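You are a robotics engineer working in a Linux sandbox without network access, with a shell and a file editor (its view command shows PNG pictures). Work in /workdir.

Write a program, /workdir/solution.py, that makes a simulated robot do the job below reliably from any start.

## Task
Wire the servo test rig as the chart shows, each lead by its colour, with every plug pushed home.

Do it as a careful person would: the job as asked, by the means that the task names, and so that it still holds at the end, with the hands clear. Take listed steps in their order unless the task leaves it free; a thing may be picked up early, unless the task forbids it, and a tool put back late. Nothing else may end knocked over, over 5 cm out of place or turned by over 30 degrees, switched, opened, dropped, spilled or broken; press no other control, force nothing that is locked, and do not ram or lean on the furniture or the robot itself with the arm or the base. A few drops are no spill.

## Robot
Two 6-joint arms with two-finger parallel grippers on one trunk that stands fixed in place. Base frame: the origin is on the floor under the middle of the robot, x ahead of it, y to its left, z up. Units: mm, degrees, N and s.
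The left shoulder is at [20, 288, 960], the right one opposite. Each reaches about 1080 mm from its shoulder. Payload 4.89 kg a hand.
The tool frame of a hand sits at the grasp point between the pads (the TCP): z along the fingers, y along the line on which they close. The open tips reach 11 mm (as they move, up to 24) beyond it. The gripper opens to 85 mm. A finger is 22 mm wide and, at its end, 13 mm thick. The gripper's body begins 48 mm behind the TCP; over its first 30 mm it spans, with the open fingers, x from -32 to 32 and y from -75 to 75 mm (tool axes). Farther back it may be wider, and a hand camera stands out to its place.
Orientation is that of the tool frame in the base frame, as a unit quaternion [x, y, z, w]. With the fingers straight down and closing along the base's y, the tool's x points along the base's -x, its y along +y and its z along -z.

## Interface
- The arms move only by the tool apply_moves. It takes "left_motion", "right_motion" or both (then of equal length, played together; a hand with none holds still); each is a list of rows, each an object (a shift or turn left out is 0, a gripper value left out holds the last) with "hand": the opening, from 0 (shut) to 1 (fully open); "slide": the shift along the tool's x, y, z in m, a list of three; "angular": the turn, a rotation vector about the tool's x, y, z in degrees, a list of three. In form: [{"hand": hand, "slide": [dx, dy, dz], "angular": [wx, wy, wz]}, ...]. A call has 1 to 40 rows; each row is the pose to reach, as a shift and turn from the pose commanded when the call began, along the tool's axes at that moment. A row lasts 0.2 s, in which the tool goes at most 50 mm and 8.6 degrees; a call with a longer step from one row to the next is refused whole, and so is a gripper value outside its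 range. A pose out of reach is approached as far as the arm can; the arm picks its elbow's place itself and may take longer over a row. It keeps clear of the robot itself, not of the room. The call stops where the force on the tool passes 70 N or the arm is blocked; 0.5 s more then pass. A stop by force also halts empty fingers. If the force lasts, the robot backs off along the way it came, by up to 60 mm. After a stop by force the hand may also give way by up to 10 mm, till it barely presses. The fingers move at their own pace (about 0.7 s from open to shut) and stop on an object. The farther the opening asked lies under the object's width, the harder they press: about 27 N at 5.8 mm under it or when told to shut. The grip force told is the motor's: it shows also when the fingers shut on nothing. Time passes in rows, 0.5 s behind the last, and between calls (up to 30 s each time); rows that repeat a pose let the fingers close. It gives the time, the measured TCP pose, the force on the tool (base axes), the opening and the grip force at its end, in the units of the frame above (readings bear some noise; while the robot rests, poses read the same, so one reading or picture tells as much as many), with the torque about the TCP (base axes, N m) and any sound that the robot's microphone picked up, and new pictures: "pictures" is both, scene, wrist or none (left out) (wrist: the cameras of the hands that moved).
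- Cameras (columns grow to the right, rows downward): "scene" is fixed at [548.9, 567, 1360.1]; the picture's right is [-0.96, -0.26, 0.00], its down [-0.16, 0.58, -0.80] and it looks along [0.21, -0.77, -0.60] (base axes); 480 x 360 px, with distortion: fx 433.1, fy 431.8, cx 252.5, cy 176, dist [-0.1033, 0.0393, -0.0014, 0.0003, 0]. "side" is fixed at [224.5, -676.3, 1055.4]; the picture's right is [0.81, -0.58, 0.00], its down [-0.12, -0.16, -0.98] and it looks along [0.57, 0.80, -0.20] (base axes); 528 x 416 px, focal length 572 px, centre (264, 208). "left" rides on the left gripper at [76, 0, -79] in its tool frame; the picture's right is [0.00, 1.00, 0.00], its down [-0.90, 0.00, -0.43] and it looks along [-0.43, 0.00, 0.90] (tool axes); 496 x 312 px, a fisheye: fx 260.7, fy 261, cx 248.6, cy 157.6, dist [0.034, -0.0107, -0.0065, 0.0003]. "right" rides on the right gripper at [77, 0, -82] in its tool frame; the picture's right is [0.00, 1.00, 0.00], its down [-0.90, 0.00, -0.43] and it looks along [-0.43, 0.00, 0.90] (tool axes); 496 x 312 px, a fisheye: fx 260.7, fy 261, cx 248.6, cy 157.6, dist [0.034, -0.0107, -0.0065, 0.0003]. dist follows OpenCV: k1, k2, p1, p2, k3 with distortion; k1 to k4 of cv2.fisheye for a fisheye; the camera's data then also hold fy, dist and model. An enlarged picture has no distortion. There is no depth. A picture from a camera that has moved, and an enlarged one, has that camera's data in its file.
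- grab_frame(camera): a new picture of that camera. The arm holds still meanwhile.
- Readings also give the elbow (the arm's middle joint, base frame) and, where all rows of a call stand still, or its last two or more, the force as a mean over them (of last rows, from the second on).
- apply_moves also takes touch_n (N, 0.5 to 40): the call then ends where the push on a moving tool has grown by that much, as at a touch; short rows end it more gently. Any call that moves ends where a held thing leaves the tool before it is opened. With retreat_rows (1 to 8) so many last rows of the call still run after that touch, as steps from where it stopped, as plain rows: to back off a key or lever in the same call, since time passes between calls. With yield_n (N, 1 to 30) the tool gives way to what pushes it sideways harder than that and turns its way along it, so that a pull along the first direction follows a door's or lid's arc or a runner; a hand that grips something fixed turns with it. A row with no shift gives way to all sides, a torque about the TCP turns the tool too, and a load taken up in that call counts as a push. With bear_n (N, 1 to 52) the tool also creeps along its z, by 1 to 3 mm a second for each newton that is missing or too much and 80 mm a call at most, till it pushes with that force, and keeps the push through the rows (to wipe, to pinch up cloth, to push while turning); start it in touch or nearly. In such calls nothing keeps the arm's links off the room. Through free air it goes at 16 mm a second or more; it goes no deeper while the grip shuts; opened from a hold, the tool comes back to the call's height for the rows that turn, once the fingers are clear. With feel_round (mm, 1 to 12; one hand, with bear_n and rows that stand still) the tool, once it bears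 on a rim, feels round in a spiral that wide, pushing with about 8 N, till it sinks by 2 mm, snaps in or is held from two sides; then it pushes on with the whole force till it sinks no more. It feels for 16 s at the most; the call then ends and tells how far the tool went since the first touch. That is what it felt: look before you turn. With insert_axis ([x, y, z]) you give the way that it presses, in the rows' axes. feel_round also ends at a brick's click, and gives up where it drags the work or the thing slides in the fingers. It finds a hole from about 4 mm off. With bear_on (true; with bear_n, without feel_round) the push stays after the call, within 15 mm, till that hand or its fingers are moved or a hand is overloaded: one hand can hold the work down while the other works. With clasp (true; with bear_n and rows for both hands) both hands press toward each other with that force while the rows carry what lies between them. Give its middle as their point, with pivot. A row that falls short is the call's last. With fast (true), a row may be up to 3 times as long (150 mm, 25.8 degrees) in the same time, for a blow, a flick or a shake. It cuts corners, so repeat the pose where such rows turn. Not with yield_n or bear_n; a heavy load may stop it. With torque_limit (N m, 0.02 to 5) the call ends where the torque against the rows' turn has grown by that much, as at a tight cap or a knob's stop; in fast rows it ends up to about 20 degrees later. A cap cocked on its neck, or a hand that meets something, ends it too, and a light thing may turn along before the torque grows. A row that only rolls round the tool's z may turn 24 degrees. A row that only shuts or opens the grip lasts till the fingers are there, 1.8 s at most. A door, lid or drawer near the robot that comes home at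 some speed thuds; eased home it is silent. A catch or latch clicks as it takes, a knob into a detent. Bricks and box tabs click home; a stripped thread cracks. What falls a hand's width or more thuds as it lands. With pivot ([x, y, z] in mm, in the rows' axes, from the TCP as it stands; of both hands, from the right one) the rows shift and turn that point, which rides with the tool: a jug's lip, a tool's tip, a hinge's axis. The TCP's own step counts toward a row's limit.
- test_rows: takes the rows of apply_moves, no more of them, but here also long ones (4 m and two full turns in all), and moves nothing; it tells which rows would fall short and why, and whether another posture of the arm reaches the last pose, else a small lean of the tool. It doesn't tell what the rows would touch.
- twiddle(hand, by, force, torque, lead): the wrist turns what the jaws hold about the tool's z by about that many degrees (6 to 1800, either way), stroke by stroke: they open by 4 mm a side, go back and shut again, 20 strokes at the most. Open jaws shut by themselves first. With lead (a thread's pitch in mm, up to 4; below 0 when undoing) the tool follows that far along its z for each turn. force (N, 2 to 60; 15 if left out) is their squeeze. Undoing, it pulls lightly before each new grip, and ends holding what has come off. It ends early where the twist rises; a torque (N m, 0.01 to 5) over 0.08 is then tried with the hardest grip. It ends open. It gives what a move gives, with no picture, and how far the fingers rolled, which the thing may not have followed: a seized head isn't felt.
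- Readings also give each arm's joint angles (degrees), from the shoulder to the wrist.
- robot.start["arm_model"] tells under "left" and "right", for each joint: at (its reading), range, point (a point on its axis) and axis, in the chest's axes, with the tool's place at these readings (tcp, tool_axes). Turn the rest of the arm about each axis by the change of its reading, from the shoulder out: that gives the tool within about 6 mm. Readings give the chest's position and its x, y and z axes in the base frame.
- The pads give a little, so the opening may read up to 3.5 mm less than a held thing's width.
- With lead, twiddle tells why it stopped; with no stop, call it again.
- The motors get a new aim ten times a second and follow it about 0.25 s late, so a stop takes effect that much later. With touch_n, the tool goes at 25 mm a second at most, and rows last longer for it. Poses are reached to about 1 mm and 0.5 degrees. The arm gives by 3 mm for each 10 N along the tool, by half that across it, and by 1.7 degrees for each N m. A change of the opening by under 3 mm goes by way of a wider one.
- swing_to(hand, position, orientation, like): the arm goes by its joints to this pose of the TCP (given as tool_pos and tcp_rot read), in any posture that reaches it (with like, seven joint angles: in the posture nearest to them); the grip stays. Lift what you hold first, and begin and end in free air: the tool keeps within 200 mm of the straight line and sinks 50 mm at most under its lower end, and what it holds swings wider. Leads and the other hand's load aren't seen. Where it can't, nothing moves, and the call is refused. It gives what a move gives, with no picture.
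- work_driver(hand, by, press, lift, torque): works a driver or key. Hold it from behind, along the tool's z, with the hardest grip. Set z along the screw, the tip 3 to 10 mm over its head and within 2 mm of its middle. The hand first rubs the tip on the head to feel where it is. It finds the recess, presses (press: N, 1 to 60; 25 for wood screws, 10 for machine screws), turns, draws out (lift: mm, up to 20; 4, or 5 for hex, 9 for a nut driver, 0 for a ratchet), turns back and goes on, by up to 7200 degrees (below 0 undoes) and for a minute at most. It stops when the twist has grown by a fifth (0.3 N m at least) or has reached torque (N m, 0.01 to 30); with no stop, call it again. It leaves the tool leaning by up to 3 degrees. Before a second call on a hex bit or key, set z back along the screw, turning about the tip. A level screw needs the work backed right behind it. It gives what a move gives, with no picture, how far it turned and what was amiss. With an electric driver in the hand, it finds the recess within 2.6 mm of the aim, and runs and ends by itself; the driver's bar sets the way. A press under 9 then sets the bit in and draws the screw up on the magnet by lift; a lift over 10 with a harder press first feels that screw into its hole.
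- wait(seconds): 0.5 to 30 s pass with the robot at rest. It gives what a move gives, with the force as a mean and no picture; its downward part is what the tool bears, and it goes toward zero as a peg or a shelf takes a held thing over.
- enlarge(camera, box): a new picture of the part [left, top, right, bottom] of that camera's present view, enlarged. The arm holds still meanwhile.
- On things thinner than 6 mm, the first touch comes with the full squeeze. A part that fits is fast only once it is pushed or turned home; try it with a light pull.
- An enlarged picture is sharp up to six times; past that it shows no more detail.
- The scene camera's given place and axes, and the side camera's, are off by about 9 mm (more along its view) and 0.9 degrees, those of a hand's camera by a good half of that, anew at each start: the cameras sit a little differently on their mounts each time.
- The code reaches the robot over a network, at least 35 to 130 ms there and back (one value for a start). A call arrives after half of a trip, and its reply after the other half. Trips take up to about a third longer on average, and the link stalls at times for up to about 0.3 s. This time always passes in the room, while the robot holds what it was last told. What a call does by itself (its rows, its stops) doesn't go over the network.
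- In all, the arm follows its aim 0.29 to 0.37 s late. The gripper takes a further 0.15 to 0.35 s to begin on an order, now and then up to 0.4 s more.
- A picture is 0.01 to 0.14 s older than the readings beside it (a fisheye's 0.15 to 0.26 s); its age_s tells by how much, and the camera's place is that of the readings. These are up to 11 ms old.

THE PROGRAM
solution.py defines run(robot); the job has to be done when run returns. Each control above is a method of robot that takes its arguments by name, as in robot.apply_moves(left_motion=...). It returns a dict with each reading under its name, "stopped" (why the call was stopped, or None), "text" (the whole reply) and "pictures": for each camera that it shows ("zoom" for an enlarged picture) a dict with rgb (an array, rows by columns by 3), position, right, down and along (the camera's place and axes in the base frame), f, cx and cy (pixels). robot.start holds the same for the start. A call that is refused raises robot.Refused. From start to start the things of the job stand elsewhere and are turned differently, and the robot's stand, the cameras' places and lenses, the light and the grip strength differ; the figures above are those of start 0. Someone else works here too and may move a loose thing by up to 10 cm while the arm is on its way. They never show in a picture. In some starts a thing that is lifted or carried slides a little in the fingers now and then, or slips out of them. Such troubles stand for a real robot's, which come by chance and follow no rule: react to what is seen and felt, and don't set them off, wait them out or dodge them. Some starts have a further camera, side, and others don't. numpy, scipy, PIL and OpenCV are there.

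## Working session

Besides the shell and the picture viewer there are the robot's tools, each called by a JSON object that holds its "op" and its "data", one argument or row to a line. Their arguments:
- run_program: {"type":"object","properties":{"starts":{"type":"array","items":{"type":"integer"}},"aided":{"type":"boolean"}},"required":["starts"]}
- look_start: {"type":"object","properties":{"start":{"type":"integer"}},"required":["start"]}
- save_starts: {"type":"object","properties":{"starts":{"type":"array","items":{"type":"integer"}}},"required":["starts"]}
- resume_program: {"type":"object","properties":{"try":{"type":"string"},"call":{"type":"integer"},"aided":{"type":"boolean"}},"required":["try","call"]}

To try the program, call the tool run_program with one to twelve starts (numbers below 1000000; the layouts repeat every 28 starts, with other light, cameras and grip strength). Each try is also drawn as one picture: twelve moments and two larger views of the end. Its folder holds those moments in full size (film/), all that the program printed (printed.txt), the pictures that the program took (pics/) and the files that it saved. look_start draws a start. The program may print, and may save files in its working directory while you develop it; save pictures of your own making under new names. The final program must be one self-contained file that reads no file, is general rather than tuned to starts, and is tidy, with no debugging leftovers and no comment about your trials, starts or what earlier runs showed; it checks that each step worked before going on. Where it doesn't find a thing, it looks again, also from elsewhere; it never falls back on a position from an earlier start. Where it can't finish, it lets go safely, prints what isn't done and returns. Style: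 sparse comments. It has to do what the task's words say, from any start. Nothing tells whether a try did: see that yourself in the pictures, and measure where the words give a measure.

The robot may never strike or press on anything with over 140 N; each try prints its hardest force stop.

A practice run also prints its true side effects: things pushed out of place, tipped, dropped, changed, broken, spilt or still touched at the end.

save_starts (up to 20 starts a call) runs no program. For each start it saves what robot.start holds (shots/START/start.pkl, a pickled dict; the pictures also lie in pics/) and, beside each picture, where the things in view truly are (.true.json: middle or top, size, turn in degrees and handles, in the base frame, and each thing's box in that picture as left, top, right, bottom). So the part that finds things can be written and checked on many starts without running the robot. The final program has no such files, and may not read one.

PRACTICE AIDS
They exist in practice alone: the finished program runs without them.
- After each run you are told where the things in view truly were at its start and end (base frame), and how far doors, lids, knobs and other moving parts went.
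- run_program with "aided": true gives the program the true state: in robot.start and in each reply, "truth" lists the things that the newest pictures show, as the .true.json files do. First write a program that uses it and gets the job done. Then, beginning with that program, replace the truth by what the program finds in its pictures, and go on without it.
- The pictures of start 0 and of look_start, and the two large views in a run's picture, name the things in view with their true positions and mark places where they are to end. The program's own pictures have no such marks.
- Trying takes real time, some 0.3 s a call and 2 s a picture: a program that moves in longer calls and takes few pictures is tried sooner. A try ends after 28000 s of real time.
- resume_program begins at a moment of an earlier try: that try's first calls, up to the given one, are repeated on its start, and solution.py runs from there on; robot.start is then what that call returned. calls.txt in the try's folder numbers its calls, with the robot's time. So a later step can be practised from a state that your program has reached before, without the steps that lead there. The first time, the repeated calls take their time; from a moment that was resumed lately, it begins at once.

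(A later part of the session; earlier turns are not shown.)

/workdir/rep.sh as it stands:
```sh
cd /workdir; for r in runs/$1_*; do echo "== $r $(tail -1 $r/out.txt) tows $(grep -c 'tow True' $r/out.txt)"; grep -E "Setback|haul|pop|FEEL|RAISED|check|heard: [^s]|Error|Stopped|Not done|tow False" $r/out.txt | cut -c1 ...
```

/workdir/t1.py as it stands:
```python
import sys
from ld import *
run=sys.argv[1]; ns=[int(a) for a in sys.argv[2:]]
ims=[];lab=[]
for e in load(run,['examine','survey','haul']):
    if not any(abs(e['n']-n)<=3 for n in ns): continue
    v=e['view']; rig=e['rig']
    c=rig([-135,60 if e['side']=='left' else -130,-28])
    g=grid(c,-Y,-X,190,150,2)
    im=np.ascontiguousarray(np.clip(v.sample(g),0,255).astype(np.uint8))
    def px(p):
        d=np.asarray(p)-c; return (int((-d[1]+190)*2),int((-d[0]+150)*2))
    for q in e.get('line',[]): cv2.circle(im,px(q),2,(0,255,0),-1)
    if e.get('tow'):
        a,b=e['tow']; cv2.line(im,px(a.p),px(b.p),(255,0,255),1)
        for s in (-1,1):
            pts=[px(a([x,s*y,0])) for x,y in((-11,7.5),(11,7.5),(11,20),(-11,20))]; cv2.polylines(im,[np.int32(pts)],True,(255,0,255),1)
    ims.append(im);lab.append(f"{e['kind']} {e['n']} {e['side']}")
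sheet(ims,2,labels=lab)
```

{"op": "run_program", "data": {
  "starts": [40,23,8,21,7,22,27,18,10,13,15,6],
  "aided": true
}}

```text
start 40: the program ran to its end; ended at 511 s after 317 calls; force stops 0; side effects: none; picture: runs/019_start40/film.png
truly, at the start (base frame, mm): white rig lead middle [634.0, 50.0, 745.0]; white rig plug middle [723.0, 89.0, 748.0], turned -87.0 degrees; white rig plug middle [727.0, 21.0, 748.0], turned -87.0 degrees; red rig lead middle [713.0, 50.0, 751.0]; red rig plug middle [800.0, 91.0, 748.0], turned -87.0 degrees; red rig plug middle [804.0, 23.0, 748.0], turned -87.0 degrees; yellow rig lead middle [659.0, -135.0, 745.0]; yellow rig plug middle [737.0, -75.0, 748.0], turned -73.0 degrees; yellow rig plug middle [758.0, -140.0, 748.0], turned -73.0 degrees; blue rig lead middle [669.0, -231.0, 745.0]; blue rig plug middle [768.0, -229.0, 748.0], turned -109.0 degrees; blue rig plug middle [746.0, -293.0, 748.0], turned -109.0 degrees; clear fan cover middle [743.0, -440.0, 753.0], turned 0.0 degrees; white cover spacer middle [898.0, -375.0, 758.0], turned 180.0 degrees; white cover spacer middle [898.0, -425.0, 758.0], turned 180.0 degrees
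truly, at the end (base frame, mm): white rig lead middle [764.0, 95.0, 757.0]; white rig plug middle [851.0, 161.0, 772.0], turned -90.0 degrees; white rig plug middle [851.0, 27.0, 772.0], turned -90.0 degrees; red rig lead middle [763.0, 40.0, 762.0]; red rig plug middle [851.0, 93.0, 772.0], turned -90.0 degrees; red rig plug middle [851.0, -10.0, 772.0], turned -90.0 degrees; yellow rig lead middle [761.0, -116.0, 758.0]; yellow rig plug middle [852.0, -88.0, 772.0], turned -90.0 degrees; yellow rig plug middle [852.0, -141.0, 772.0], turned -90.0 degrees; blue rig lead middle [761.0, -204.0, 758.0]; blue rig plug middle [852.0, -179.0, 772.0], turned -90.0 degrees; blue rig plug middle [852.0, -231.0, 772.0], turned -90.0 degrees; clear fan cover middle [743.0, -440.0, 753.0], turned 0.0 degrees
home 8 setbacks 0 t 511

start 23: the program ran to its end; ended at 628 s after 397 calls; force stops 0; side effects: none; picture: runs/019_start23/film.png
truly, at the start (base frame, mm): white rig lead middle [733.0, 174.0, 745.0]; white rig plug middle [820.0, 218.0, 748.0], turned -84.0 degrees; white rig plug middle [828.0, 150.0, 748.0], turned -84.0 degrees; red rig lead middle [717.0, 32.0, 746.0]; red rig plug middle [799.0, 81.0, 748.0], turned -78.0 degrees; red rig plug middle [814.0, 16.0, 748.0], turned -82.0 degrees; yellow rig lead middle [713.0, -27.0, 746.0]; yellow rig plug middle [811.0, -34.0, 748.0], turned -116.0 degrees; yellow rig plug middle [783.0, -96.0, 748.0], turned -114.0 degrees; blue rig lead middle [659.0, -196.0, 745.0]; blue rig plug middle [749.0, -156.0, 748.0], turned -86.0 degrees; blue rig plug middle [754.0, -223.0, 748.0], turned -86.0 degrees; clear fan cover middle [743.0, -390.0, 753.0], turned 0.0 degrees; white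 cover spacer middle [898.0, -325.0, 758.0], turned 180.0 degrees
truly, at the end (base frame, mm): white rig lead middle [764.0, 145.0, 757.0]; white rig plug middle [850.0, 212.0, 772.0], turned -90.0 degrees; white rig plug middle [851.0, 78.0, 772.0], turned -90.0 degrees; red rig lead middle [764.0, 81.0, 758.0]; red rig plug middle [851.0, 143.0, 772.0], turned -90.0 degrees; red rig plug middle [851.0, 40.0, 772.0], turned -90.0 degrees; yellow rig lead middle [778.0, -27.0, 763.0]; yellow rig plug middle [852.0, -38.0, 772.0], turned -90.0 degrees; yellow rig plug middle [853.0, -91.0, 772.0], turned -90.0 degrees; blue rig lead middle [761.0, -154.0, 758.0]; blue rig plug middle [853.0, -129.0, 772.0], turned -90.0 degrees; blue rig plug middle [852.0, -181.0, 772.0], turned -90.0 degrees; clear fan cover middle [743.0, -390.0, 753.0], turned 0.0 degrees
home 8 setbacks 2 t 628

start 8: the program ran to its end; ended at 559 s after 330 calls; force stops 0; side effects: none; picture: runs/019_start8/film.png
truly, at the start (base frame, mm): white rig lead middle [666.0, 257.0, 745.0]; white rig plug middle [751.0, 304.0, 748.0], turned -81.0 degrees; white rig plug middle [762.0, 238.0, 748.0], turned -83.0 degrees; red rig lead middle [735.0, 187.0, 745.0]; red rig plug middle [830.0, 196.0, 748.0], turned -107.0 degrees; red rig plug middle [815.0, 130.0, 748.0], turned -105.0 degrees; yellow rig lead middle [739.0, -4.0, 750.0]; yellow rig plug middle [807.0, 68.0, 748.0], turned -66.0 degrees; yellow rig plug middle [835.0, 7.0, 748.0], turned -66.0 degrees; blue rig lead middle [655.0, -37.0, 745.0]; blue rig plug middle [755.0, -37.0, 748.0], turned -110.0 degrees; blue rig plug middle [732.0, -101.0, 748.0], turned -110.0 degrees; clear fan cover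 middle [743.0, -290.0, 753.0], turned 0.0 degrees; white cover spacer middle [898.0, -275.0, 758.0], turned 180.0 degrees; white cover spacer middle [898.0, -225.0, 758.0], turned 180.0 degrees; white cover spacer middle [898.0, -325.0, 758.0], turned 180.0 degrees
truly, at the end (base frame, mm): white rig lead middle [764.0, 244.0, 759.0]; white rig plug middle [851.0, 312.0, 772.0], turned -90.0 degrees; white rig plug middle [851.0, 177.0, 772.0], turned -90.0 degrees; red rig lead middle [762.0, 191.0, 757.0]; red rig plug middle [851.0, 243.0, 772.0], turned -90.0 degrees; red rig plug middle [851.0, 140.0, 772.0], turned -90.0 degrees; yellow rig lead middle [762.0, 31.0, 760.0]; yellow rig plug middle [853.0, 62.0, 772.0], turned -90.0 degrees; yellow rig plug middle [852.0, 9.0, 772.0], turned -90.0 degrees; blue rig lead middle [761.0, -54.0, 758.0]; blue rig plug middle [852.0, -29.0, 772.0], turned -90.0 degrees; blue rig plug middle [853.0, -81.0, 772.0], turned -90.0 degrees; clear fan cover middle [743.0, -290.0, 753.0], turned 0.0 degrees
home 8 setbacks 1 t 559

start 21: the program ran to its end; ended at 589 s after 370 calls; force stops 0; side effects: none; picture: runs/019_start21/film.png
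truly, at the start (base frame, mm): white rig lead middle [712.0, 309.0, 745.0]; white rig plug middle [809.0, 323.0, 748.0], turned -102.0 degrees; white rig plug middle [794.0, 256.0, 748.0], turned -102.0 degrees; red rig lead middle [716.0, 148.0, 745.0]; red rig plug middle [805.0, 177.0, 748.0], turned -86.0 degrees; red rig plug middle [809.0, 109.0, 748.0], turned -87.0 degrees; yellow rig lead middle [624.0, 43.0, 745.0]; yellow rig plug middle [715.0, 92.0, 748.0], turned -73.0 degrees; yellow rig plug middle [699.0, 64.0, 748.0], turned -52.0 degrees; blue rig lead middle [702.0, -65.0, 745.0]; blue rig plug middle [795.0, -28.0, 748.0], turned -84.0 degrees; blue rig plug middle [795.0, -93.0, 748.0], turned -90.0 degrees; clear fan cover middle [743.0, -290.0, 753.0], turned 0.0 degrees
truly, at the end (base frame, mm): white rig lead middle [764.0, 245.0, 757.0]; white rig plug middle [851.0, 311.0, 772.0], turned -90.0 degrees; white rig plug middle [851.0, 178.0, 772.0], turned -90.0 degrees; red rig lead middle [763.0, 203.0, 759.0]; red rig plug middle [851.0, 243.0, 772.0], turned -90.0 degrees; red rig plug middle [851.0, 140.0, 772.0], turned -90.0 degrees; yellow rig lead middle [761.0, 34.0, 758.0]; yellow rig plug middle [852.0, 62.0, 772.0], turned -90.0 degrees; yellow rig plug middle [853.0, 9.0, 772.0], turned -90.0 degrees; blue rig lead middle [761.0, -55.0, 758.0]; blue rig plug middle [853.0, -29.0, 772.0], turned -90.0 degrees; blue rig plug middle [852.0, -81.0, 772.0], turned -90.0 degrees; clear fan cover middle [743.0, -290.0, 753.0], turned 0.0 degrees
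home 8 setbacks 2 t 589

start 7: the program ran to its end; ended at 604 s after 403 calls; force stops 0; side effects: none; picture: runs/019_start7/film.png
truly, at the start (base frame, mm): white rig lead middle [630.0, 160.0, 745.0]; white rig plug middle [723.0, 190.0, 748.0], turned -93.0 degrees; white rig plug middle [719.0, 122.0, 748.0], turned -93.0 degrees; red rig lead middle [735.0, 155.0, 749.0]; red rig plug middle [826.0, 184.0, 748.0], turned -93.0 degrees; red rig plug middle [822.0, 116.0, 748.0], turned -93.0 degrees; yellow rig lead middle [737.0, 53.0, 745.0]; yellow rig plug middle [833.0, 31.0, 748.0], turned -123.0 degrees; yellow rig plug middle [796.0, -26.0, 748.0], turned -123.0 degrees; blue rig lead middle [718.0, -155.0, 745.0]; blue rig plug middle [814.0, -132.0, 748.0], turned -97.0 degrees; blue rig plug middle [806.0, -200.0, 748.0], turned -97.0 degrees; clear fan cover middle [743.0, -340.0, 753.0], turned 0.0 degrees
truly, at the end (base frame, mm): white rig lead middle [765.0, 195.0, 759.0]; white rig plug middle [851.0, 262.0, 772.0], turned -90.0 degrees; white rig plug middle [851.0, 128.0, 772.0], turned -90.0 degrees; red rig lead middle [763.0, 141.0, 758.0]; red rig plug middle [851.0, 193.0, 772.0], turned -90.0 degrees; red rig plug middle [851.0, 90.0, 772.0], turned -90.0 degrees; yellow rig lead middle [761.0, -15.0, 758.0]; yellow rig plug middle [853.0, 12.0, 772.0], turned -90.0 degrees; yellow rig plug middle [852.0, -41.0, 772.0], turned -90.0 degrees; blue rig lead middle [761.0, -104.0, 758.0]; blue rig plug middle [853.0, -79.0, 772.0], turned -90.0 degrees; blue rig plug middle [852.0, -131.0, 772.0], turned -90.0 degrees; clear fan cover middle [743.0, -340.0, 753.0], turned 0.0 degrees
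home 8 setbacks 3 t 604

start 22: the program ran to its end; ended at 539 s after 327 calls; force stops 0; side effects: none; picture: runs/019_start22/film.png
truly, at the start (base frame, mm): white rig lead middle [694.0, 149.0, 745.0]; white rig plug middle [776.0, 202.0, 748.0], turned -77.0 degrees; white rig plug middle [790.0, 136.0, 748.0], turned -77.0 degrees; red rig lead middle [712.0, 59.0, 745.0]; red rig plug middle [803.0, 95.0, 748.0], turned -88.0 degrees; red rig plug middle [804.0, 27.0, 748.0], turned -88.0 degrees; yellow rig lead middle [658.0, -18.0, 745.0]; yellow rig plug middle [756.0, -12.0, 748.0], turned -107.0 degrees; yellow rig plug middle [737.0, -77.0, 748.0], turned -107.0 degrees; blue rig lead middle [692.0, -170.0, 745.0]; blue rig plug middle [788.0, -145.0, 748.0], turned -95.0 degrees; blue rig plug middle [781.0, -213.0, 748.0], turned -95.0 degrees; clear fan cover middle [743.0, -390.0, 753.0], turned 0.0 degrees; white cover spacer middle [898.0, -325.0, 758.0], turned 180.0 degrees; white cover spacer middle [898.0, -375.0, 758.0], turned 180.0 degrees; white cover spacer middle [898.0, -425.0, 758.0], turned 180.0 degrees
truly, at the end (base frame, mm): white rig lead middle [764.0, 146.0, 757.0]; white rig plug middle [851.0, 212.0, 772.0], turned -90.0 degrees; white rig plug middle [851.0, 77.0, 772.0], turned -90.0 degrees; red rig lead middle [762.0, 91.0, 758.0]; red rig plug middle [851.0, 143.0, 772.0], turned -90.0 degrees; red rig plug middle [851.0, 40.0, 772.0], turned -91.0 degrees; yellow rig lead middle [761.0, -65.0, 758.0]; yellow rig plug middle [852.0, -38.0, 772.0], turned -90.0 degrees; yellow rig plug middle [852.0, -91.0, 772.0], turned -90.0 degrees; blue rig lead middle [761.0, -154.0,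 758.0]; blue rig plug middle [852.0, -129.0, 772.0], turned -90.0 degrees; blue rig plug middle [852.0, -181.0, 772.0], turned -90.0 degrees; clear fan cover middle [743.0, -390.0, 753.0], turned 0.0 degrees
home 8 setbacks 1 t 539

start 27: the program ran to its end; ended at 487 s after 302 calls; force stops 0; side effects: none; picture: runs/019_start27/film.png
truly, at the start (base frame, mm): white rig lead middle [698.0, 215.0, 745.0]; white rig plug middle [791.0, 243.0, 748.0], turned -94.0 degrees; white rig plug middle [787.0, 176.0, 748.0], turned -94.0 degrees; red rig lead middle [724.0, -5.0, 745.0]; red rig plug middle [786.0, 34.0, 748.0], turned -53.0 degrees; red rig plug middle [827.0, -20.0, 748.0], turned -53.0 degrees; yellow rig lead middle [661.0, -56.0, 745.0]; yellow rig plug middle [758.0, -39.0, 748.0], turned -100.0 degrees; yellow rig plug middle [746.0, -105.0, 748.0], turned -100.0 degrees; blue rig lead middle [723.0, -152.0, 745.0]; blue rig plug middle [816.0, -119.0, 748.0], turned -90.0 degrees; blue rig plug middle [816.0, -187.0, 748.0], turned -90.0 degrees; clear fan cover middle [743.0, -390.0, 753.0], turned 0.0 degrees
truly, at the end (base frame, mm): white rig lead middle [765.0, 141.0, 758.0]; white rig plug middle [851.0, 211.0, 772.0], turned -90.0 degrees; white rig plug middle [851.0, 78.0, 772.0], turned -90.0 degrees; red rig lead middle [771.0, 119.0, 759.0]; red rig plug middle [851.0, 143.0, 772.0], turned -90.0 degrees; red rig plug middle [851.0, 40.0, 772.0], turned -90.0 degrees; yellow rig lead middle [761.0, -66.0, 758.0]; yellow rig plug middle [852.0, -38.0, 772.0], turned -90.0 degrees; yellow rig plug middle [852.0, -91.0, 772.0], turned -90.0 degrees; blue rig lead middle [761.0, -155.0, 758.0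]; blue rig plug middle [852.0, -129.0, 772.0], turned -90.0 degrees; blue rig plug middle [852.0, -181.0, 772.0], turned -90.0 degrees; clear fan cover middle [743.0, -390.0, 753.0], turned 0.0 degrees
home 8 setbacks 0 t 487

start 18: the program ran to its end; ended at 547 s after 353 calls; force stops 0; side effects: none; picture: runs/019_start18/film.png
truly, at the start (base frame, mm): white rig lead middle [640.0, 205.0, 745.0]; white rig plug middle [737.0, 200.0, 748.0], turned -114.0 degrees; white rig plug middle [710.0, 138.0, 748.0], turned -114.0 degrees; red rig lead middle [733.0, 89.0, 745.0]; red rig plug middle [815.0, 148.0, 748.0], turned -79.0 degrees; red rig plug middle [827.0, 81.0, 748.0], turned -79.0 degrees; yellow rig lead middle [740.0, -44.0, 748.0]; yellow rig plug middle [834.0, -16.0, 748.0], turned -95.0 degrees; yellow rig plug middle [829.0, -84.0, 748.0], turned -95.0 degrees; blue rig lead middle [631.0, -117.0, 745.0]; blue rig plug middle [721.0, -76.0, 748.0], turned -86.0 degrees; blue rig plug middle [727.0, -144.0, 748.0], turned -86.0 degrees; clear fan cover middle [743.0, -390.0, 753.0], turned 0.0 degrees; white cover spacer middle [898.0, -325.0, 758.0], turned 180.0 degrees; white cover spacer middle [898.0, -375.0, 758.0], turned 180.0 degrees; white cover spacer middle [898.0, -425.0, 758.0], turned 180.0 degrees
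truly, at the end (base frame, mm): white rig lead middle [764.0, 145.0, 759.0]; white rig plug middle [851.0, 211.0, 772.0], turned -90.0 degrees; white rig plug middle [851.0, 77.0, 772.0], turned -90.0 degrees; red rig lead middle [763.0, 83.0, 757.0]; red rig plug middle [851.0, 143.0, 772.0], turned -90.0 degrees; red rig plug middle [851.0, 40.0, 772.0], turned -90.0 degrees; yellow rig lead middle [761.0, -67.0, 759.0]; yellow rig plug middle [852.0, -39.0, 772.0], turned -90.0 degrees; yellow rig plug middle [852.0, -92.0, 772.0], turned -90.0 degrees; blue rig lead middle [761.0, -165.0, 758.0]; blue rig plug middle [852.0, -130.0, 772.0], turned -90.0 degrees; blue rig plug middle [852.0, -181.0, 772.0], turned -90.0 degrees; clear fan cover middle [743.0, -390.0, 753.0], turned 0.0 degrees
home 8 setbacks 1 t 547

start 10: the program ran to its end; ended at 561 s after 353 calls; force stops 0; side effects: none; picture: runs/019_start10/film.png
truly, at the start (base frame, mm): white rig lead middle [642.0, 163.0, 745.0]; white rig plug middle [732.0, 201.0, 748.0], turned -87.0 degrees; white rig plug middle [735.0, 133.0, 748.0], turned -87.0 degrees; red rig lead middle [732.0, 58.0, 746.0]; red rig plug middle [827.0, 83.0, 748.0], turned -96.0 degrees; red rig plug middle [817.0, 15.0, 748.0], turned -94.0 degrees; yellow rig lead middle [738.0, -17.0, 745.0]; yellow rig plug middle [836.0, -32.0, 748.0], turned -119.0 degrees; yellow rig plug middle [803.0, -91.0, 748.0], turned -119.0 degrees; blue rig lead middle [594.0, -84.0, 743.0]; blue rig plug middle [692.0, -68.0, 748.0], turned -101.0 degrees; blue rig plug middle [679.0, -135.0, 748.0], turned -101.0 degrees; clear fan cover middle [743.0, -390.0, 753.0], turned 0.0 degrees
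truly, at the end (base frame, mm): white rig lead middle [783.0, 149.0, 769.0]; white rig plug middle [851.0, 212.0, 772.0], turned -90.0 degrees; white rig plug middle [851.0, 78.0, 772.0], turned -90.0 degrees; red rig lead middle [762.0, 92.0, 758.0]; red rig plug middle [851.0, 143.0, 772.0], turned -90.0 degrees; red rig plug middle [851.0, 40.0, 772.0], turned -90.0 degrees; yellow rig lead middle [761.0, -65.0, 758.0]; yellow rig plug middle [853.0, -38.0, 772.0], turned -90.0 degrees; yellow rig plug middle [852.0, -91.0, 772.0], turned -90.0 degrees; blue rig lead middle [761.0, -163.0, 757.0]; blue rig plug middle [852.0, -129.0, 771.0], turned -90.0 degrees; blue rig plug middle [852.0, -181.0, 772.0], turned -90.0 degrees; clear fan cover middle [743.0, -390.0, 753.0], turned 0.0 degrees
home 8 setbacks 1 t 561

start 13: the program ran to its end; ended at 565 s after 351 calls; force stops 0; side effects: none; picture: runs/019_start13/film.png
truly, at the start (base frame, mm): white rig lead middle [716.0, 140.0, 745.0]; white rig plug middle [812.0, 156.0, 748.0], turned -102.0 degrees; white rig plug middle [798.0, 89.0, 748.0], turned -102.0 degrees; red rig lead middle [670.0, -18.0, 746.0]; red rig plug middle [762.0, 30.0, 748.0], turned -78.0 degrees; red rig plug middle [752.0, -18.0, 749.0], turned -63.0 degrees; yellow rig lead middle [683.0, -97.0, 746.0]; yellow rig plug middle [774.0, -97.0, 748.0], turned -114.0 degrees; yellow rig plug middle [768.0, -155.0, 748.0], turned -108.0 degrees; blue rig lead middle [698.0, -274.0, 745.0]; blue rig plug middle [784.0, -225.0, 748.0], turned -80.0 degrees; blue rig plug middle [796.0, -292.0, 748.0], turned -80.0 degrees; clear fan cover middle [743.0, -440.0, 753.0], turned 0.0 degrees; white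 cover spacer middle [898.0, -375.0, 758.0], turned 180.0 degrees
truly, at the end (base frame, mm): white rig lead middle [764.0, 95.0, 757.0]; white rig plug middle [851.0, 162.0, 772.0], turned -90.0 degrees; white rig plug middle [851.0, 27.0, 772.0], turned -90.0 degrees; red rig lead middle [767.0, 26.0, 759.0]; red rig plug middle [851.0, 93.0, 772.0], turned -90.0 degrees; red rig plug middle [851.0, -10.0, 772.0], turned -90.0 degrees; yellow rig lead middle [772.0, -82.0, 761.0]; yellow rig plug middle [852.0, -88.0, 772.0], turned -90.0 degrees; yellow rig plug middle [852.0, -141.0, 772.0], turned -91.0 degrees; blue rig lead middle [761.0, -205.0, 758.0]; blue rig plug middle [852.0, -180.0, 772.0], turned -90.0 degrees; blue rig plug middle [852.0, -231.0, 772.0], turned -90.0 degrees; clear fan cover middle [743.0, -440.0, 753.0], turned 0.0 degrees
home 8 setbacks 1 t 565

start 15: the program ran to its end; ended at 574 s after 367 calls; force stops 0; side effects: none; picture: runs/019_start15/film.png
truly, at the start (base frame, mm): white rig lead middle [600.0, 181.0, 743.0]; white rig plug middle [678.0, 238.0, 748.0], turned -75.0 degrees; white rig plug middle [696.0, 173.0, 748.0], turned -75.0 degrees; red rig lead middle [715.0, 213.0, 745.0]; red rig plug middle [805.0, 265.0, 748.0], turned -106.0 degrees; red rig plug middle [786.0, 200.0, 748.0], turned -106.0 degrees; yellow rig lead middle [709.0, 3.0, 745.0]; yellow rig plug middle [794.0, 55.0, 748.0], turned -81.0 degrees; yellow rig plug middle [806.0, -12.0, 748.0], turned -77.0 degrees; blue rig lead middle [665.0, -98.0, 745.0]; blue rig plug middle [756.0, -82.0, 748.0], turned -101.0 degrees; blue rig plug middle [759.0, -128.0, 748.0], turned -91.0 degrees; clear fan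 cover middle [743.0, -290.0, 753.0], turned 0.0 degrees; white cover spacer middle [898.0, -225.0, 758.0], turned 180.0 degrees
truly, at the end (base frame, mm): white rig lead middle [765.0, 250.0, 758.0]; white rig plug middle [851.0, 312.0, 772.0], turned -90.0 degrees; white rig plug middle [851.0, 177.0, 772.0], turned -90.0 degrees; red rig lead middle [772.0, 161.0, 757.0]; red rig plug middle [851.0, 242.0, 772.0], turned -89.0 degrees; red rig plug middle [851.0, 140.0, 772.0], turned -90.0 degrees; yellow rig lead middle [761.0, 35.0, 758.0]; yellow rig plug middle [852.0, 62.0, 772.0], turned -90.0 degrees; yellow rig plug middle [853.0, 9.0, 772.0], turned -90.0 degrees; blue rig lead middle [761.0, -55.0, 758.0]; blue rig plug middle [852.0, -29.0, 772.0], turned -90.0 degrees; blue rig plug middle [852.0, -81.0, 772.0], turned -90.0 degrees; clear fan cover middle [743.0, -290.0, 753.0], turned 0.0 degrees
home 8 setbacks 2 t 574

start 6: the program ran to its end; ended at 517 s after 317 calls; force stops 0; side effects: none; picture: runs/019_start6/film.png
truly, at the start (base frame, mm): white rig lead middle [626.0, 185.0, 745.0]; white rig plug middle [720.0, 210.0, 748.0], turned -96.0 degrees; white rig plug middle [713.0, 142.0, 748.0], turned -96.0 degrees; red rig lead middle [647.0, 59.0, 745.0]; red rig plug middle [741.0, 82.0, 748.0], turned -97.0 degrees; red rig plug middle [733.0, 14.0, 748.0], turned -97.0 degrees; yellow rig lead middle [726.0, -69.0, 745.0]; yellow rig plug middle [822.0, -44.0, 748.0], turned -96.0 degrees; yellow rig plug middle [815.0, -111.0, 748.0], turned -96.0 degrees; blue rig lead middle [674.0, -229.0, 745.0]; blue rig plug middle [745.0, -160.0, 748.0], turned -66.0 degrees; blue rig plug middle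 [773.0, -222.0, 748.0], turned -66.0 degrees; clear fan cover middle [743.0, -390.0, 753.0], turned 0.0 degrees
truly, at the end (base frame, mm): white rig lead middle [764.0, 145.0, 757.0]; white rig plug middle [851.0, 211.0, 772.0], turned -90.0 degrees; white rig plug middle [851.0, 77.0, 772.0], turned -90.0 degrees; red rig lead middle [762.0, 92.0, 758.0]; red rig plug middle [851.0, 143.0, 771.0], turned -90.0 degrees; red rig plug middle [851.0, 40.0, 772.0], turned -90.0 degrees; yellow rig lead middle [761.0, -64.0, 758.0]; yellow rig plug middle [853.0, -38.0, 772.0], turned -90.0 degrees; yellow rig plug middle [853.0, -91.0, 772.0], turned -90.0 degrees; blue rig lead middle [761.0, -155.0, 758.0]; blue rig plug middle [852.0, -129.0, 772.0], turned -90.0 degrees; blue rig plug middle [852.0, -181.0, 772.0], turned -90.0 degrees; clear fan cover middle [743.0, -390.0, 753.0], turned 0.0 degrees
home 8 setbacks 1 t 517
```

```bash
cd /workdir && sh rep.sh 019; for r in runs/019_*; do echo "== $r"; grep -E -B1 -A9 "plan_tow" $r/out.txt | grep -vE "survey|tow \[|tow True|drag \[|^--" | sed -E 's/true\[.*//; s/\[[0-9]+ t=[0-9]+\]//; s/  +/ /g' | awk '/examine|plan_tow/{print; n=0; next} {n++; if(n==1||n==3||n==4||n==6||n==8) printf "%s ;", $0; if(n==8) print ""}' | sed -E 's/tcp\[[^]]*\]//g'; done
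```

```text
== runs/019_start10 END [353 t=561] [0, 1, 2, 3, 5, 6, 7, 8] tows 0
   tow False
   [193] ['heard: pop']
== runs/019_start13 END [351 t=565] [0, 1, 2, 3, 5, 6, 7, 8] tows 1
== runs/019_start15 END [367 t=574] [0, 1, 2, 3, 5, 6, 7, 8] tows 2
   slip 2.3 true[ 1.6 -0.6  0.5] yaw+1 tilt88
== runs/019_start18 END [353 t=547] [0, 1, 2, 3, 5, 6, 7, 8] tows 1
== runs/019_start21 END [370 t=589] [0, 1, 2, 3, 5, 6, 7, 8] tows 2
== runs/019_start22 END [327 t=539] [0, 1, 2, 3, 5, 6, 7, 8] tows 1
== runs/019_start23 END [397 t=628] [0, 1, 2, 3, 5, 6, 7, 8] tows 2
   RAISED 7.668037464837312 [-0.2 -0.   1. ]
     check [386 t=611] [-21.2 -58.5  22.3] F[0.4 2.8 0.2] w16.0  
     check [387 t=613] [-20.7 -58.5  22.5] F[-10.5   0.8   2.1] w16.0  
== runs/019_start27 END [302 t=487] [0, 1, 2, 3, 5, 6, 7, 8] tows 0
== runs/019_start40 END [317 t=511] [0, 1, 2, 3, 5, 6, 7, 8] tows 0
== runs/019_start6 END [317 t=517] [0, 1, 2, 3, 5, 6, 7, 8] tows 0
Setback: the left hand did not arrive (stopped in row 2 (left hand): the held thing left the tool; the commanded pose is now the measured one).
== runs/019_start7 END [403 t=604] [0, 1, 2, 3, 5, 6, 7, 8] tows 3
== runs/019_start8 END [330 t=559] [0, 1, 2, 3, 5, 6, 7, 8] tows 1
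== runs/019_start10
== runs/019_start13
 examine left r(-87,75|23 s0.77 HEMw cr) -> SUPPLY OUT 
 plan_tow pinch [-140.8 52.1 -24. ] 25 end [-210.5 46.2 -24. ] 11
 w3  [-89. 77. -24.]|23 t90 ; w3  [-156. 60. -23.]|15 t85 ; w3  [-154. 60. -24.]|15 t90 ; w10  [-151. 64. -24.]|15 t90 ; w14  [-147. 67. -24.]|18 t90 ;
== runs/019_start15
 examine left w(-120,25|2 s0.83 HEMr cr) -> PAD 
 plan_tow pinch [-162.4 22.4 -24. ] 7 end [-212. 15.9 -24. ] 6
 w2  [-183. 119. -24.]|17 t90 [-120. 26. -23.]|1 t87 ; w2  [-183. 118. -24.]|22 t90 [-171. 20. -22.]|6 t82 ; w2  [-183. 118. -24.]|23 t90 [-171. 20. -23.]|6 t86 ; w10  [-183. 118. -24.]|23 t90 [-171. 20. -24.]|6 t90 ; w14  [-183. 118. -24.]|23 t90 [-171. 20. -24.]|6 t90 ;
 examine left w(-152,23|-74 s0.85 HEMr cr nose) -> PAD 
 plan_tow pinch [-160.2 56.7 -24. ] -76 end [-210. 52.9 -24. ] -20
 w2  [-151. 23. -24.]|-72 t91 ; w2  [-178. 41. -22.]|-18 t83 ; w2  [-178. 42. -23.]|-19 t87 ; w10  [-182. 36. -24.]|-31 t89 ; w14  [-196. 37. -24.]|-66 t90 ;
== runs/019_start18
 examine right b(-142,-96|3 s0.73 HEMy cr) -> ELBOW OUT 
 plan_tow pinch [-176.2 -98.8 -24. ] 4 end [-221.8 -119.4 -24. ] 19
 w3  [-142. -96. -24.]|4 t90 [-137. -163. -24.]|4 t90 ; w3  [-188. -108. -22.]|17 t87 [-138. -164. -24.]|13 t90 ; w3  [-187. -108. -23.]|17 t93 [-138. -164. -24.]|13 t90 ; w10  [-187. -107. -24.]|18 t90 [-138. -164. -24.]|13 t90 ; w14  [-187. -107. -24.]|18 t90 [-138. -164. -24.]|13 t90 ;
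== runs/019_start21
 examine left r(-57,57|3 s0.74 HEMw cr) -> SUPPLY OUT 
 plan_tow pinch [-154.5 67.2 -24. ] -12 end [-214.5 0.1 -24. ] 24
 w3  [-57. 58. -24.]|4 t90 [-53. -10. -24.]|3 t90 ; w3  [-129. 50. -24.]|39 t90 [-55. -8. -24.]|0 t90 ; w3  [-129. 50. -24.]|39 t90 [-55. -8. -24.]|0 t90 ; w10  [-129. 50. -24.]|39 t90 [-56. -8. -24.]|2 t90 ; w14  [-125. 53. -24.]|34 t90 [-56. -7. -24.]|3 t90 ;
 examine right y(-162,-59|34 s0.82 HEMy cr nose) -> ELBOW IN 
 plan_tow pinch [-183.9 -74.3 -24. ] 33 end [-213.2 -93.4 -24. ] 33
 w7  [-152. -35. -24.]|15 t90 [-163. -59. -24.]|33 t90 ; w7  [-156. -37. -24.]|13 t90 [-190. -78. -18.]|33 t90 ; w7  [-157. -37. -24.]|12 t90 [-190. -78. -23.]|33 t90 ; w9  [-157. -37. -24.]|12 t90 [-189. -79. -24.]|31 t90 ; w14  [-157. -37. -24.]|12 t90 [-189. -79. -24.]|31 t90 ;
== runs/019_start22
 examine left w(-71,116|12 s0.83 HEMr cr nose) -> PAD 
 plan_tow pinch [-173.5 88.5 -24. ] 15 end [-165. -1.1 -24. ] 55
 w2  [-86. 182. -24.]|13 t90 [-71. 116. -24.]|13 t90 ; w2  [-134. 131. -24.]|50 t90 [-96. 79. -24.]|46 t90 ; w2  [-134. 131. -24.]|50 t90 [-96. 79. -24.]|46 t90 ; w10  [-134. 131. -24.]|50 t90 [-96. 79. -24.]|46 t90 ; w14  [-134. 131. -24.]|50 t90 [-96. 79. -24.]|46 t90 ;
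== runs/019_start23
 examine left r(-62,59|22 s0.76 HEMw cr nose) -> SUPPLY OUT 
 plan_tow pinch [-100.9 43.2 -24. ] 22 end [-147.3 24.8 -24. ] 22
 w3  [-63. 59. -24.]|23 t90 [-24. -16. -21.]|24 t76 ; w3  [-109. 42. -22.]|23 t84 [-24. -16. -22.]|23 t78 ; w3  [-108. 41. -23.]|24 t87 [-24. -16. -22.]|23 t78 ; w10  [-107. 47. -24.]|31 t90 [-25. -16. -22.]|22 t78 ; w14  [-105. 50. -24.]|38 t90 [-25. -16. -22.]|22 t79 ;
 examine left r(-22,-12|21 s0.94 cr nose) -> POWER 
 plan_tow pinch [-46.2 -21.8 -24. ] 16 end [-64.4 -13.7 -24. ] -2
 w7  [-25. -14. -22.]|19 t84 ; w7  [-39. -15. -16.]|0 t84 ; w7  [-39. -15. -20.]|0 t84 ; w10  [-34. -15. -22.]|3 t79 ; w15  [-34. -17. -22.]|5 t79 ;
== runs/019_start27
== runs/019_start40
== runs/019_start6
== runs/019_start7
 examine left w(-135,112|-3 s0.76 HEMr cr nose) -> JOYSTICK OUT 
 plan_tow pinch [-161.8 114. -24. ] -2 end [-196.8 115.4 -24. ] -3
 w7  [-136. 114. -24.]|-3 t90 [-143. 52. -24.]|-3 t90 ; w7  [-171. 114. -19.]|-2 t90 [-143. 52. -24.]|-3 t90 ; w7  [-172. 114. -22.]|-2 t90 [-143. 52. -24.]|-3 t90 ; w9  [-172. 114. -24.]|-3 t90 [-143. 52. -24.]|-3 t90 ; w14  [-172. 114. -24.]|-3 t90 [-143. 52. -24.]|-3 t90 ;
 examine left w(-143,52|-3 s0.70 HEMr cr) -> PAD 
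 plan_tow pinch [-168.9 53.7 -24. ] -2 end [-203.9 54.7 -24. ] -2
 w7  [-172. 114. -24.]|-3 t90 [-142. 53. -24.]|-2 t90 ; w7  [-172. 113. -24.]|0 t90 [-177. 54. -19.]|-2 t90 ; w7  [-172. 113. -24.]|0 t90 [-178. 54. -21.]|-2 t90 ; w9  [-172. 113. -24.]|0 t90 [-177. 54. -24.]|-1 t90 ; w14  [-172. 113. -24.]|0 t90 [-177. 54. -24.]|-1 t90 ;
 examine left w(-156,49|-72 s0.89 HEMr cr) -> PAD 
 plan_tow pinch [-170.9 97.1 -24. ] -69 end [-220.3 104.9 -24. ] -36
 w2  [-156. 49. -24.]|-73 t90 ; w2  [-181. 72. -23.]|-40 t84 ; w2  [-180. 72. -24.]|-40 t89 ; w10  [-187. 66. -24.]|-46 t90 ; w15  [-195. 68. -24.]|-75 t90 ;
== runs/019_start8
 examine left w(-100,118|7 s0.66 HEMr cr nose) -> PAD 
 plan_tow pinch [-172.8 105.9 -24. ] 14 end [-253.4 145.8 -24. ] -14
 w3  [-111. 184. -24.]|9 t90 [-100. 118. -24.]|7 t90 ; w3  [-132. 185. -24.]|-13 t90 [-184. 126. -23.]|-18 t86 ; w3  [-132. 185. -24.]|-13 t90 [-184. 126. -24.]|-19 t88 ; w10  [-133. 185. -24.]|-13 t90 [-184. 125. -24.]|-17 t90 ; w14  [-133. 185. -24.]|-13 t90 [-184. 125. -24.]|-17 t90 ;
```

```bash
cd /workdir && python3 -c "
import cv2,numpy as np,glob
ims=[]
for s in (10,23,15,27):
    f=sorted(glob.glob(f'runs/019_start{s}/film/*.png'))[-1]; im=cv2.imread(f); h,w=im.shape[:2]
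    ims.append(cv2.resize(im[int(h*.25):int(h*.95),int(w*.3):int(w*.95)],(624,504),interpolation=cv2.INTER_CUBIC))
cv2.imwrite('v/a.png',np.vstack([np.hstack(ims[:2]),np.hstack(ims[2:])]))"
```

```text
(no output)
```

View /workdir/v/a.png

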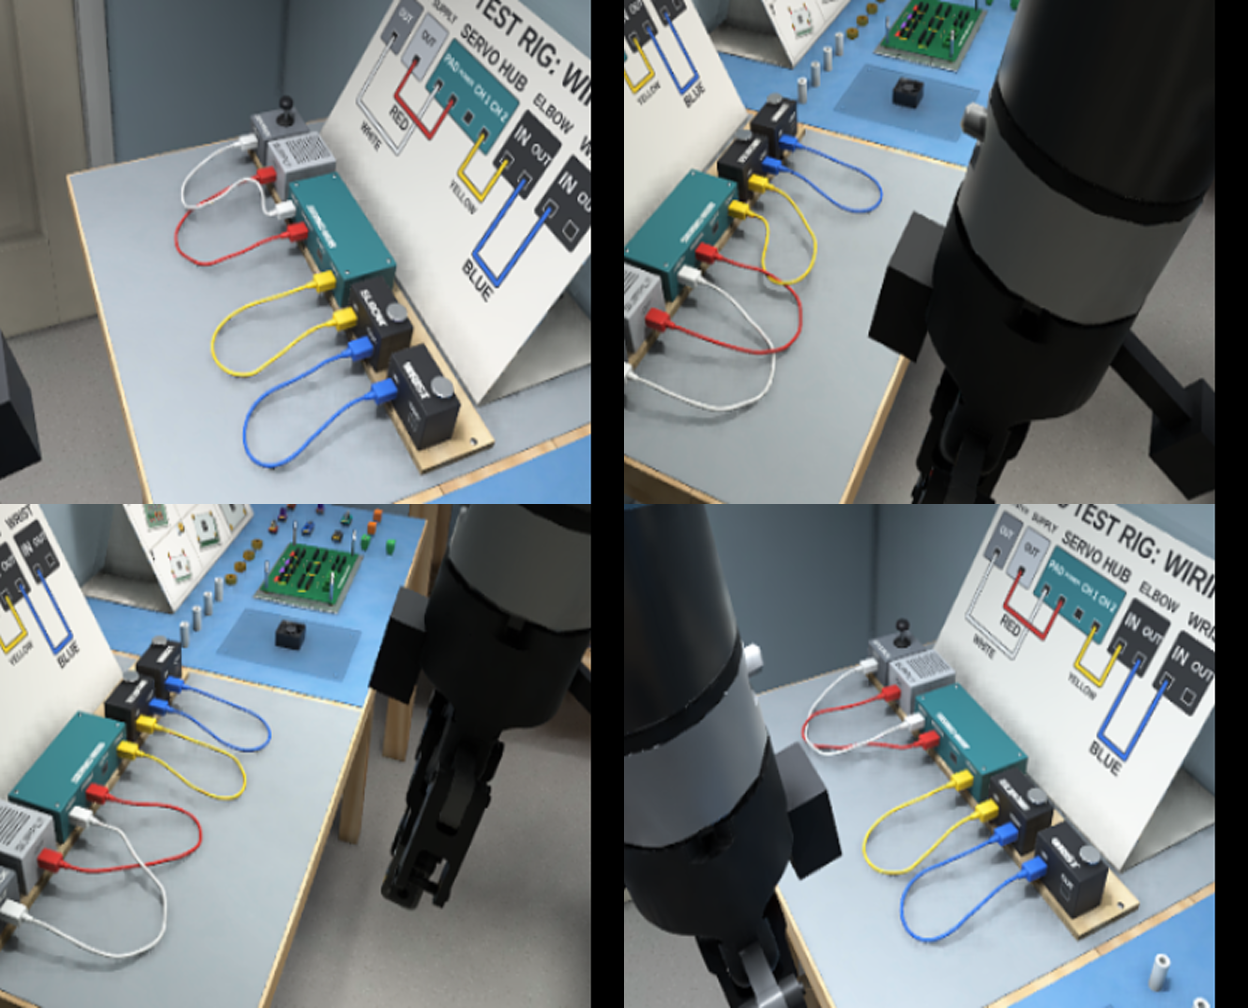

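```bash
cd /workdir && grep -v snap runs/019_start10/out.txt | cut -c1-240 | sed -n 20,62p; echo; grep -B7 -A12 Setback runs/019_start6/out.txt | cut -c1-240
```

```text
   slip 0.3 true[ 0.4  0.5 -0.3] yaw+0 tilt90
     push_home [128 t=215] [-19.6  57.5  21.6] F[-11.8   0.7   3.5] w16.0  
   gap PAD -0.35 true[ 0.5 -0.3 -0.3] yaw+0 tilt90
survey [138 t=231] w(-118,181|53 s0.96) y(-61,-109|-27 s0.85) y(-28,-49|-28 s0.79 cr) r(-44,-5|-6 s0.77 cr) r(-34,63|-5 s0.61 HEMw cr nose)
  examine [144 t=239] left w(-118,180|52 s0.85) -> JOYSTICK OUT true[-0.7 -0.3  0.1] yaw+1 tilt90
     pick [152 t=254] [-124.   173.6   -3.1] F[-0.6 -1.  -0.6] w15.8  
   pick held [-4.4  0.  22.3] true[-0.6  0.2 -0.3] yaw+1 tilt90
   slip 0.8 true[-0.2  0.3 -0.1] yaw-0 tilt90
     push_home [159 t=268] [-19.7 191.8  21. ] F[-7.1 -1.8  1.2] w15.8  
   gap JOYSTICK OUT 0.46 true[ 0.2 -0.3 -0.3] yaw+0 tilt90
survey [169 t=282] y(-60,-109|-27 s0.85) r(-44,-5|-7 s0.76 cr) y(-28,-49|-24 s0.74) r(-34,64|-3 s0.63 cr nose)
  examine [176 t=292] left r(-34,62|-6 s0.61 HEMw cr nose) -> SUPPLY OUT true[-0.6 -0.2 -0.5] yaw+0 tilt90
   tow False
     pick [184 t=305] [-43.2  63.3   1.3] F[-0.5 -1.4  0.3] w16.1  
   pick held [-3.   0.  26.5] true[-0.6  0.3 -0.3] yaw-1 tilt90
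   slip 0.1 true[ 0.   0.2 -0. ] yaw-0 tilt90
     push_home [191 t=318] [-19.7 122.4  25.4] F[-10.8   0.2   2. ] w16.1  
   [193] ['heard: pop']
   gap SUPPLY OUT 0.04 true[-0.1 -0.3 -0.3] yaw+0 tilt90
survey [201 t=333] y(-60,-109|-27 s0.79) r(-44,-2|-21 s0.76) y(-28,-49|-27 s0.75 cr)
  examine [208 t=343] left r(-43,-2|-21 s0.92) -> POWER true[-0.4 -0.4 -0.2] yaw-1 tilt90
     pick [216 t=355] [-52.6  -0.1  -2.1] F[ 0.2 -0.3  0.6] w16.3  
   pick held [-3.6  0.  23.2] true[ 0.   0.7 -0.3] yaw-1 tilt90
   slip 1.2 true[ 0.6 -0.4  0. ] yaw+0 tilt90
     push_home [223 t=366] [-20.4  19.4  22.3] F[-11.1   0.    2.6] w16.3  
   gap POWER -0.17 true[ 0.  -0.3 -0.3] yaw+0 tilt89
survey [233 t=379] y(-60,-109|-28 s0.88) y(-28,-49|-28 s0.72 cr)
  examine [238 t=382] right y(-60,-110|-28 s0.92) -> ELBOW IN true[ 0.3 -0.3  0. ] yaw-1 tilt90
     pick [246 t=395] [ -66.9 -106.2   -2.3] F[-0.1 -0.8  0. ] w15.9  
   pick held [-2.4 -0.  22.7] true[ 0.5 -1.  -0.3] yaw-0 tilt90
   slip 0.6 true[ 1.3  0.5 -0.4] yaw-1 tilt91
     push_home [253 t=407] [ -19.1 -110.9   21.6] F[-12.3  -3.2   4.3] w15.9  
   gap ELBOW IN 0.23 true[-0.3 -0.3 -0.3] yaw-1 tilt90
survey [263 t=421] y(-29,-52|-18 s0.79 cr nose)
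  examine [269 t=429] right y(-29,-52|-17 s0.89) -> CH 2 true[ 0.6 -0.3 -0.3] yaw+0 tilt90
     pick [275 t=440] [-37.6 -50.3  -2.8] F[ 0.1 -0.4  1.4] w16.0  
   pick held [-3.9  0.  22.5] true[ 0.5  0.1 -0.3] yaw+0 tilt90
   slip 0.2 true[ 0.2  0.1 -0.1] yaw+0 tilt90
     push_home [282 t=451] [-20.1 -58.2  21.3] F[-10.1  -0.2   0.9] w16.0  
   gap CH 2 0.16 true[ 0.6 -0.3 -0.3] yaw+0 tilt90
   gap JOYSTICK OUT 0.55 true[ 0.2 -0.3 -0.3] yaw+0 tilt90
   gap SUPPLY OUT 0.42 true[-0.1 -0.3 -0.3] yaw+0 tilt90
   gap PAD None true[-56.5   1.5 -24.3] yaw-9 tilt90

     push_home [184 t=300] [-19.1 122.6  21.8] F[-8.2  1.   2.4] w16.1  
   gap SUPPLY OUT 0.75 true[ 0.4  0.1 -0.7] yaw-0 tilt92
survey [194 t=315] w(-142,190|-5 s0.85) r(-118,-3|-51 s0.85) w(-149,122|-5 s0.84 cr)
  examine [200 t=322] left w(-149,122|-6 s0.88 cr) -> PAD true[0.8 0.1 0.2] yaw+0 tilt90
     pick [207 t=333] [-158.9  122.7    1.1] F[-0.2  0.2  1. ] w16.0  
   pick held [-4.1  0.  26.5] true[1.  0.5 0.3] yaw+0 tilt90
     carry [209 t=336] [-161.6  121.9   41.3] F[-1.1 -0.3 -0.3] w0.0 stopped in row 2 (left hand): the held thing left the tool; the comman 
Setback: the left hand did not arrive (stopped in row 2 (left hand): the held thing left the tool; the commanded pose is now the measured one).
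survey [218 t=350] r(-123,0|-59 s0.93) w(-147,122|-5 s0.87 cr) w(-142,189|-5 s0.83 cr)
  examine [224 t=357] left w(-142,189|-5 s0.89) -> JOYSTICK OUT true[1.2 0.4 0.3] yaw-0 tilt90
     pick [229 t=366] [-151.1  190.1   -1.6] F[0.  0.1 0. ] w16.0  
   pick held [-3.3  0.  23.6] true[1.4 1.  0.3] yaw-0 tilt90
   slip 0.9 true[ 1.6 -0.   0.6] yaw-1 tilt90
   [236] ['heard: snap']
     push_home [236 t=381] [-20.1 191.6  22.6] F[-11.6   0.3   3. ] w16.0  
   gap JOYSTICK OUT -0.01 true[ 0.9 -0.9  0.3] yaw-0 tilt89
survey [246 t=396] r(-123,0|-59 s0.91) w(-136,101|-54 s0.89)
  examine [252 t=404] left w(-136,101|-55 s0.83) -> PAD true[0.8 0.2 0.6] yaw-0 tilt90
     pick [260 t=418] [-141.4  108.2   -2.6] F[0.3 0.  0.2] w15.9  
   pick held [-3.6  0.  22.7] true[1.2 0.1 0.3] yaw-0 tilt90
```

```bash
cd /workdir && grep -E "survey|examine" runs/019_start10/out.txt | cut -c1-260 | head -8; python3 t1.py runs/019_start10 168 176 && cp v/a.png v/b.png; grep -B3 -A3 -n "19[0-3]" runs/019_start10/calls.txt | sed -n 1,14p | cut -c1-200
```

```text
survey [45 t=72] b(-172,-87|-10 s0.91 cr) w(-127,113|2 s0.91) w(-130,182|4 s0.89) b(-185,-154|-11 s0.89) y(-60,-109|-27 s0.83) r(-34,62|-5 s0.80) y(-28,-50|-28 s0.76 cr nose) r(-45,-5|-7 s0.72 cr)
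  examine [50 t=77] right b(-185,-154|-10 s0.89) -> WRIST IN true[ 0.6 -0.6  0.1] yaw-0 tilt90
survey [76 t=124] w(-127,113|2 s0.92) b(-162,-88|21 s0.87 cr nose) w(-129,182|4 s0.86) y(-61,-110|-27 s0.83) r(-34,62|-5 s0.80) y(-28,-50|-26 s0.77 cr) r(-45,-4|0 s0.73 cr)
  examine [83 t=136] right b(-162,-88|20 s0.89 cr nose) -> ELBOW OUT true[ 0.8 -0.6 -0.2] yaw+1 tilt90
survey [108 t=182] w(-130,181|2 s0.92) w(-126,113|2 s0.89) y(-60,-110|-27 s0.82) y(-28,-50|-27 s0.79 cr) r(-34,63|-5 s0.79) r(-44,-5|-7 s0.73 cr)
  examine [113 t=187] left w(-127,113|2 s0.93) -> PAD true[ 0.3 -0.8 -0.3] yaw+0 tilt90
survey [138 t=231] w(-118,181|53 s0.96) y(-61,-109|-27 s0.85) y(-28,-49|-28 s0.79 cr) r(-44,-5|-6 s0.77 cr) r(-34,63|-5 s0.61 HEMw cr nose)
  examine [144 t=239] left w(-118,180|52 s0.85) -> JOYSTICK OUT true[-0.7 -0.3  0.1] yaw+1 tilt90
111-111 185.2 s test_rows
112-112 187.1 s apply_moves
113-113 187.2 s enlarge
114:114 191.3 s apply_moves
115:115 191.4 s enlarge
116:116 193.7 s apply_moves
117-117 194.6 s apply_moves
118-118 195.5 s apply_moves
119-119 196.4 s apply_moves
--
187-187 311.6 s enlarge
188-188 313.1 s apply_moves
189-189 314.2 s apply_moves
190:190 315.1 s apply_moves
```

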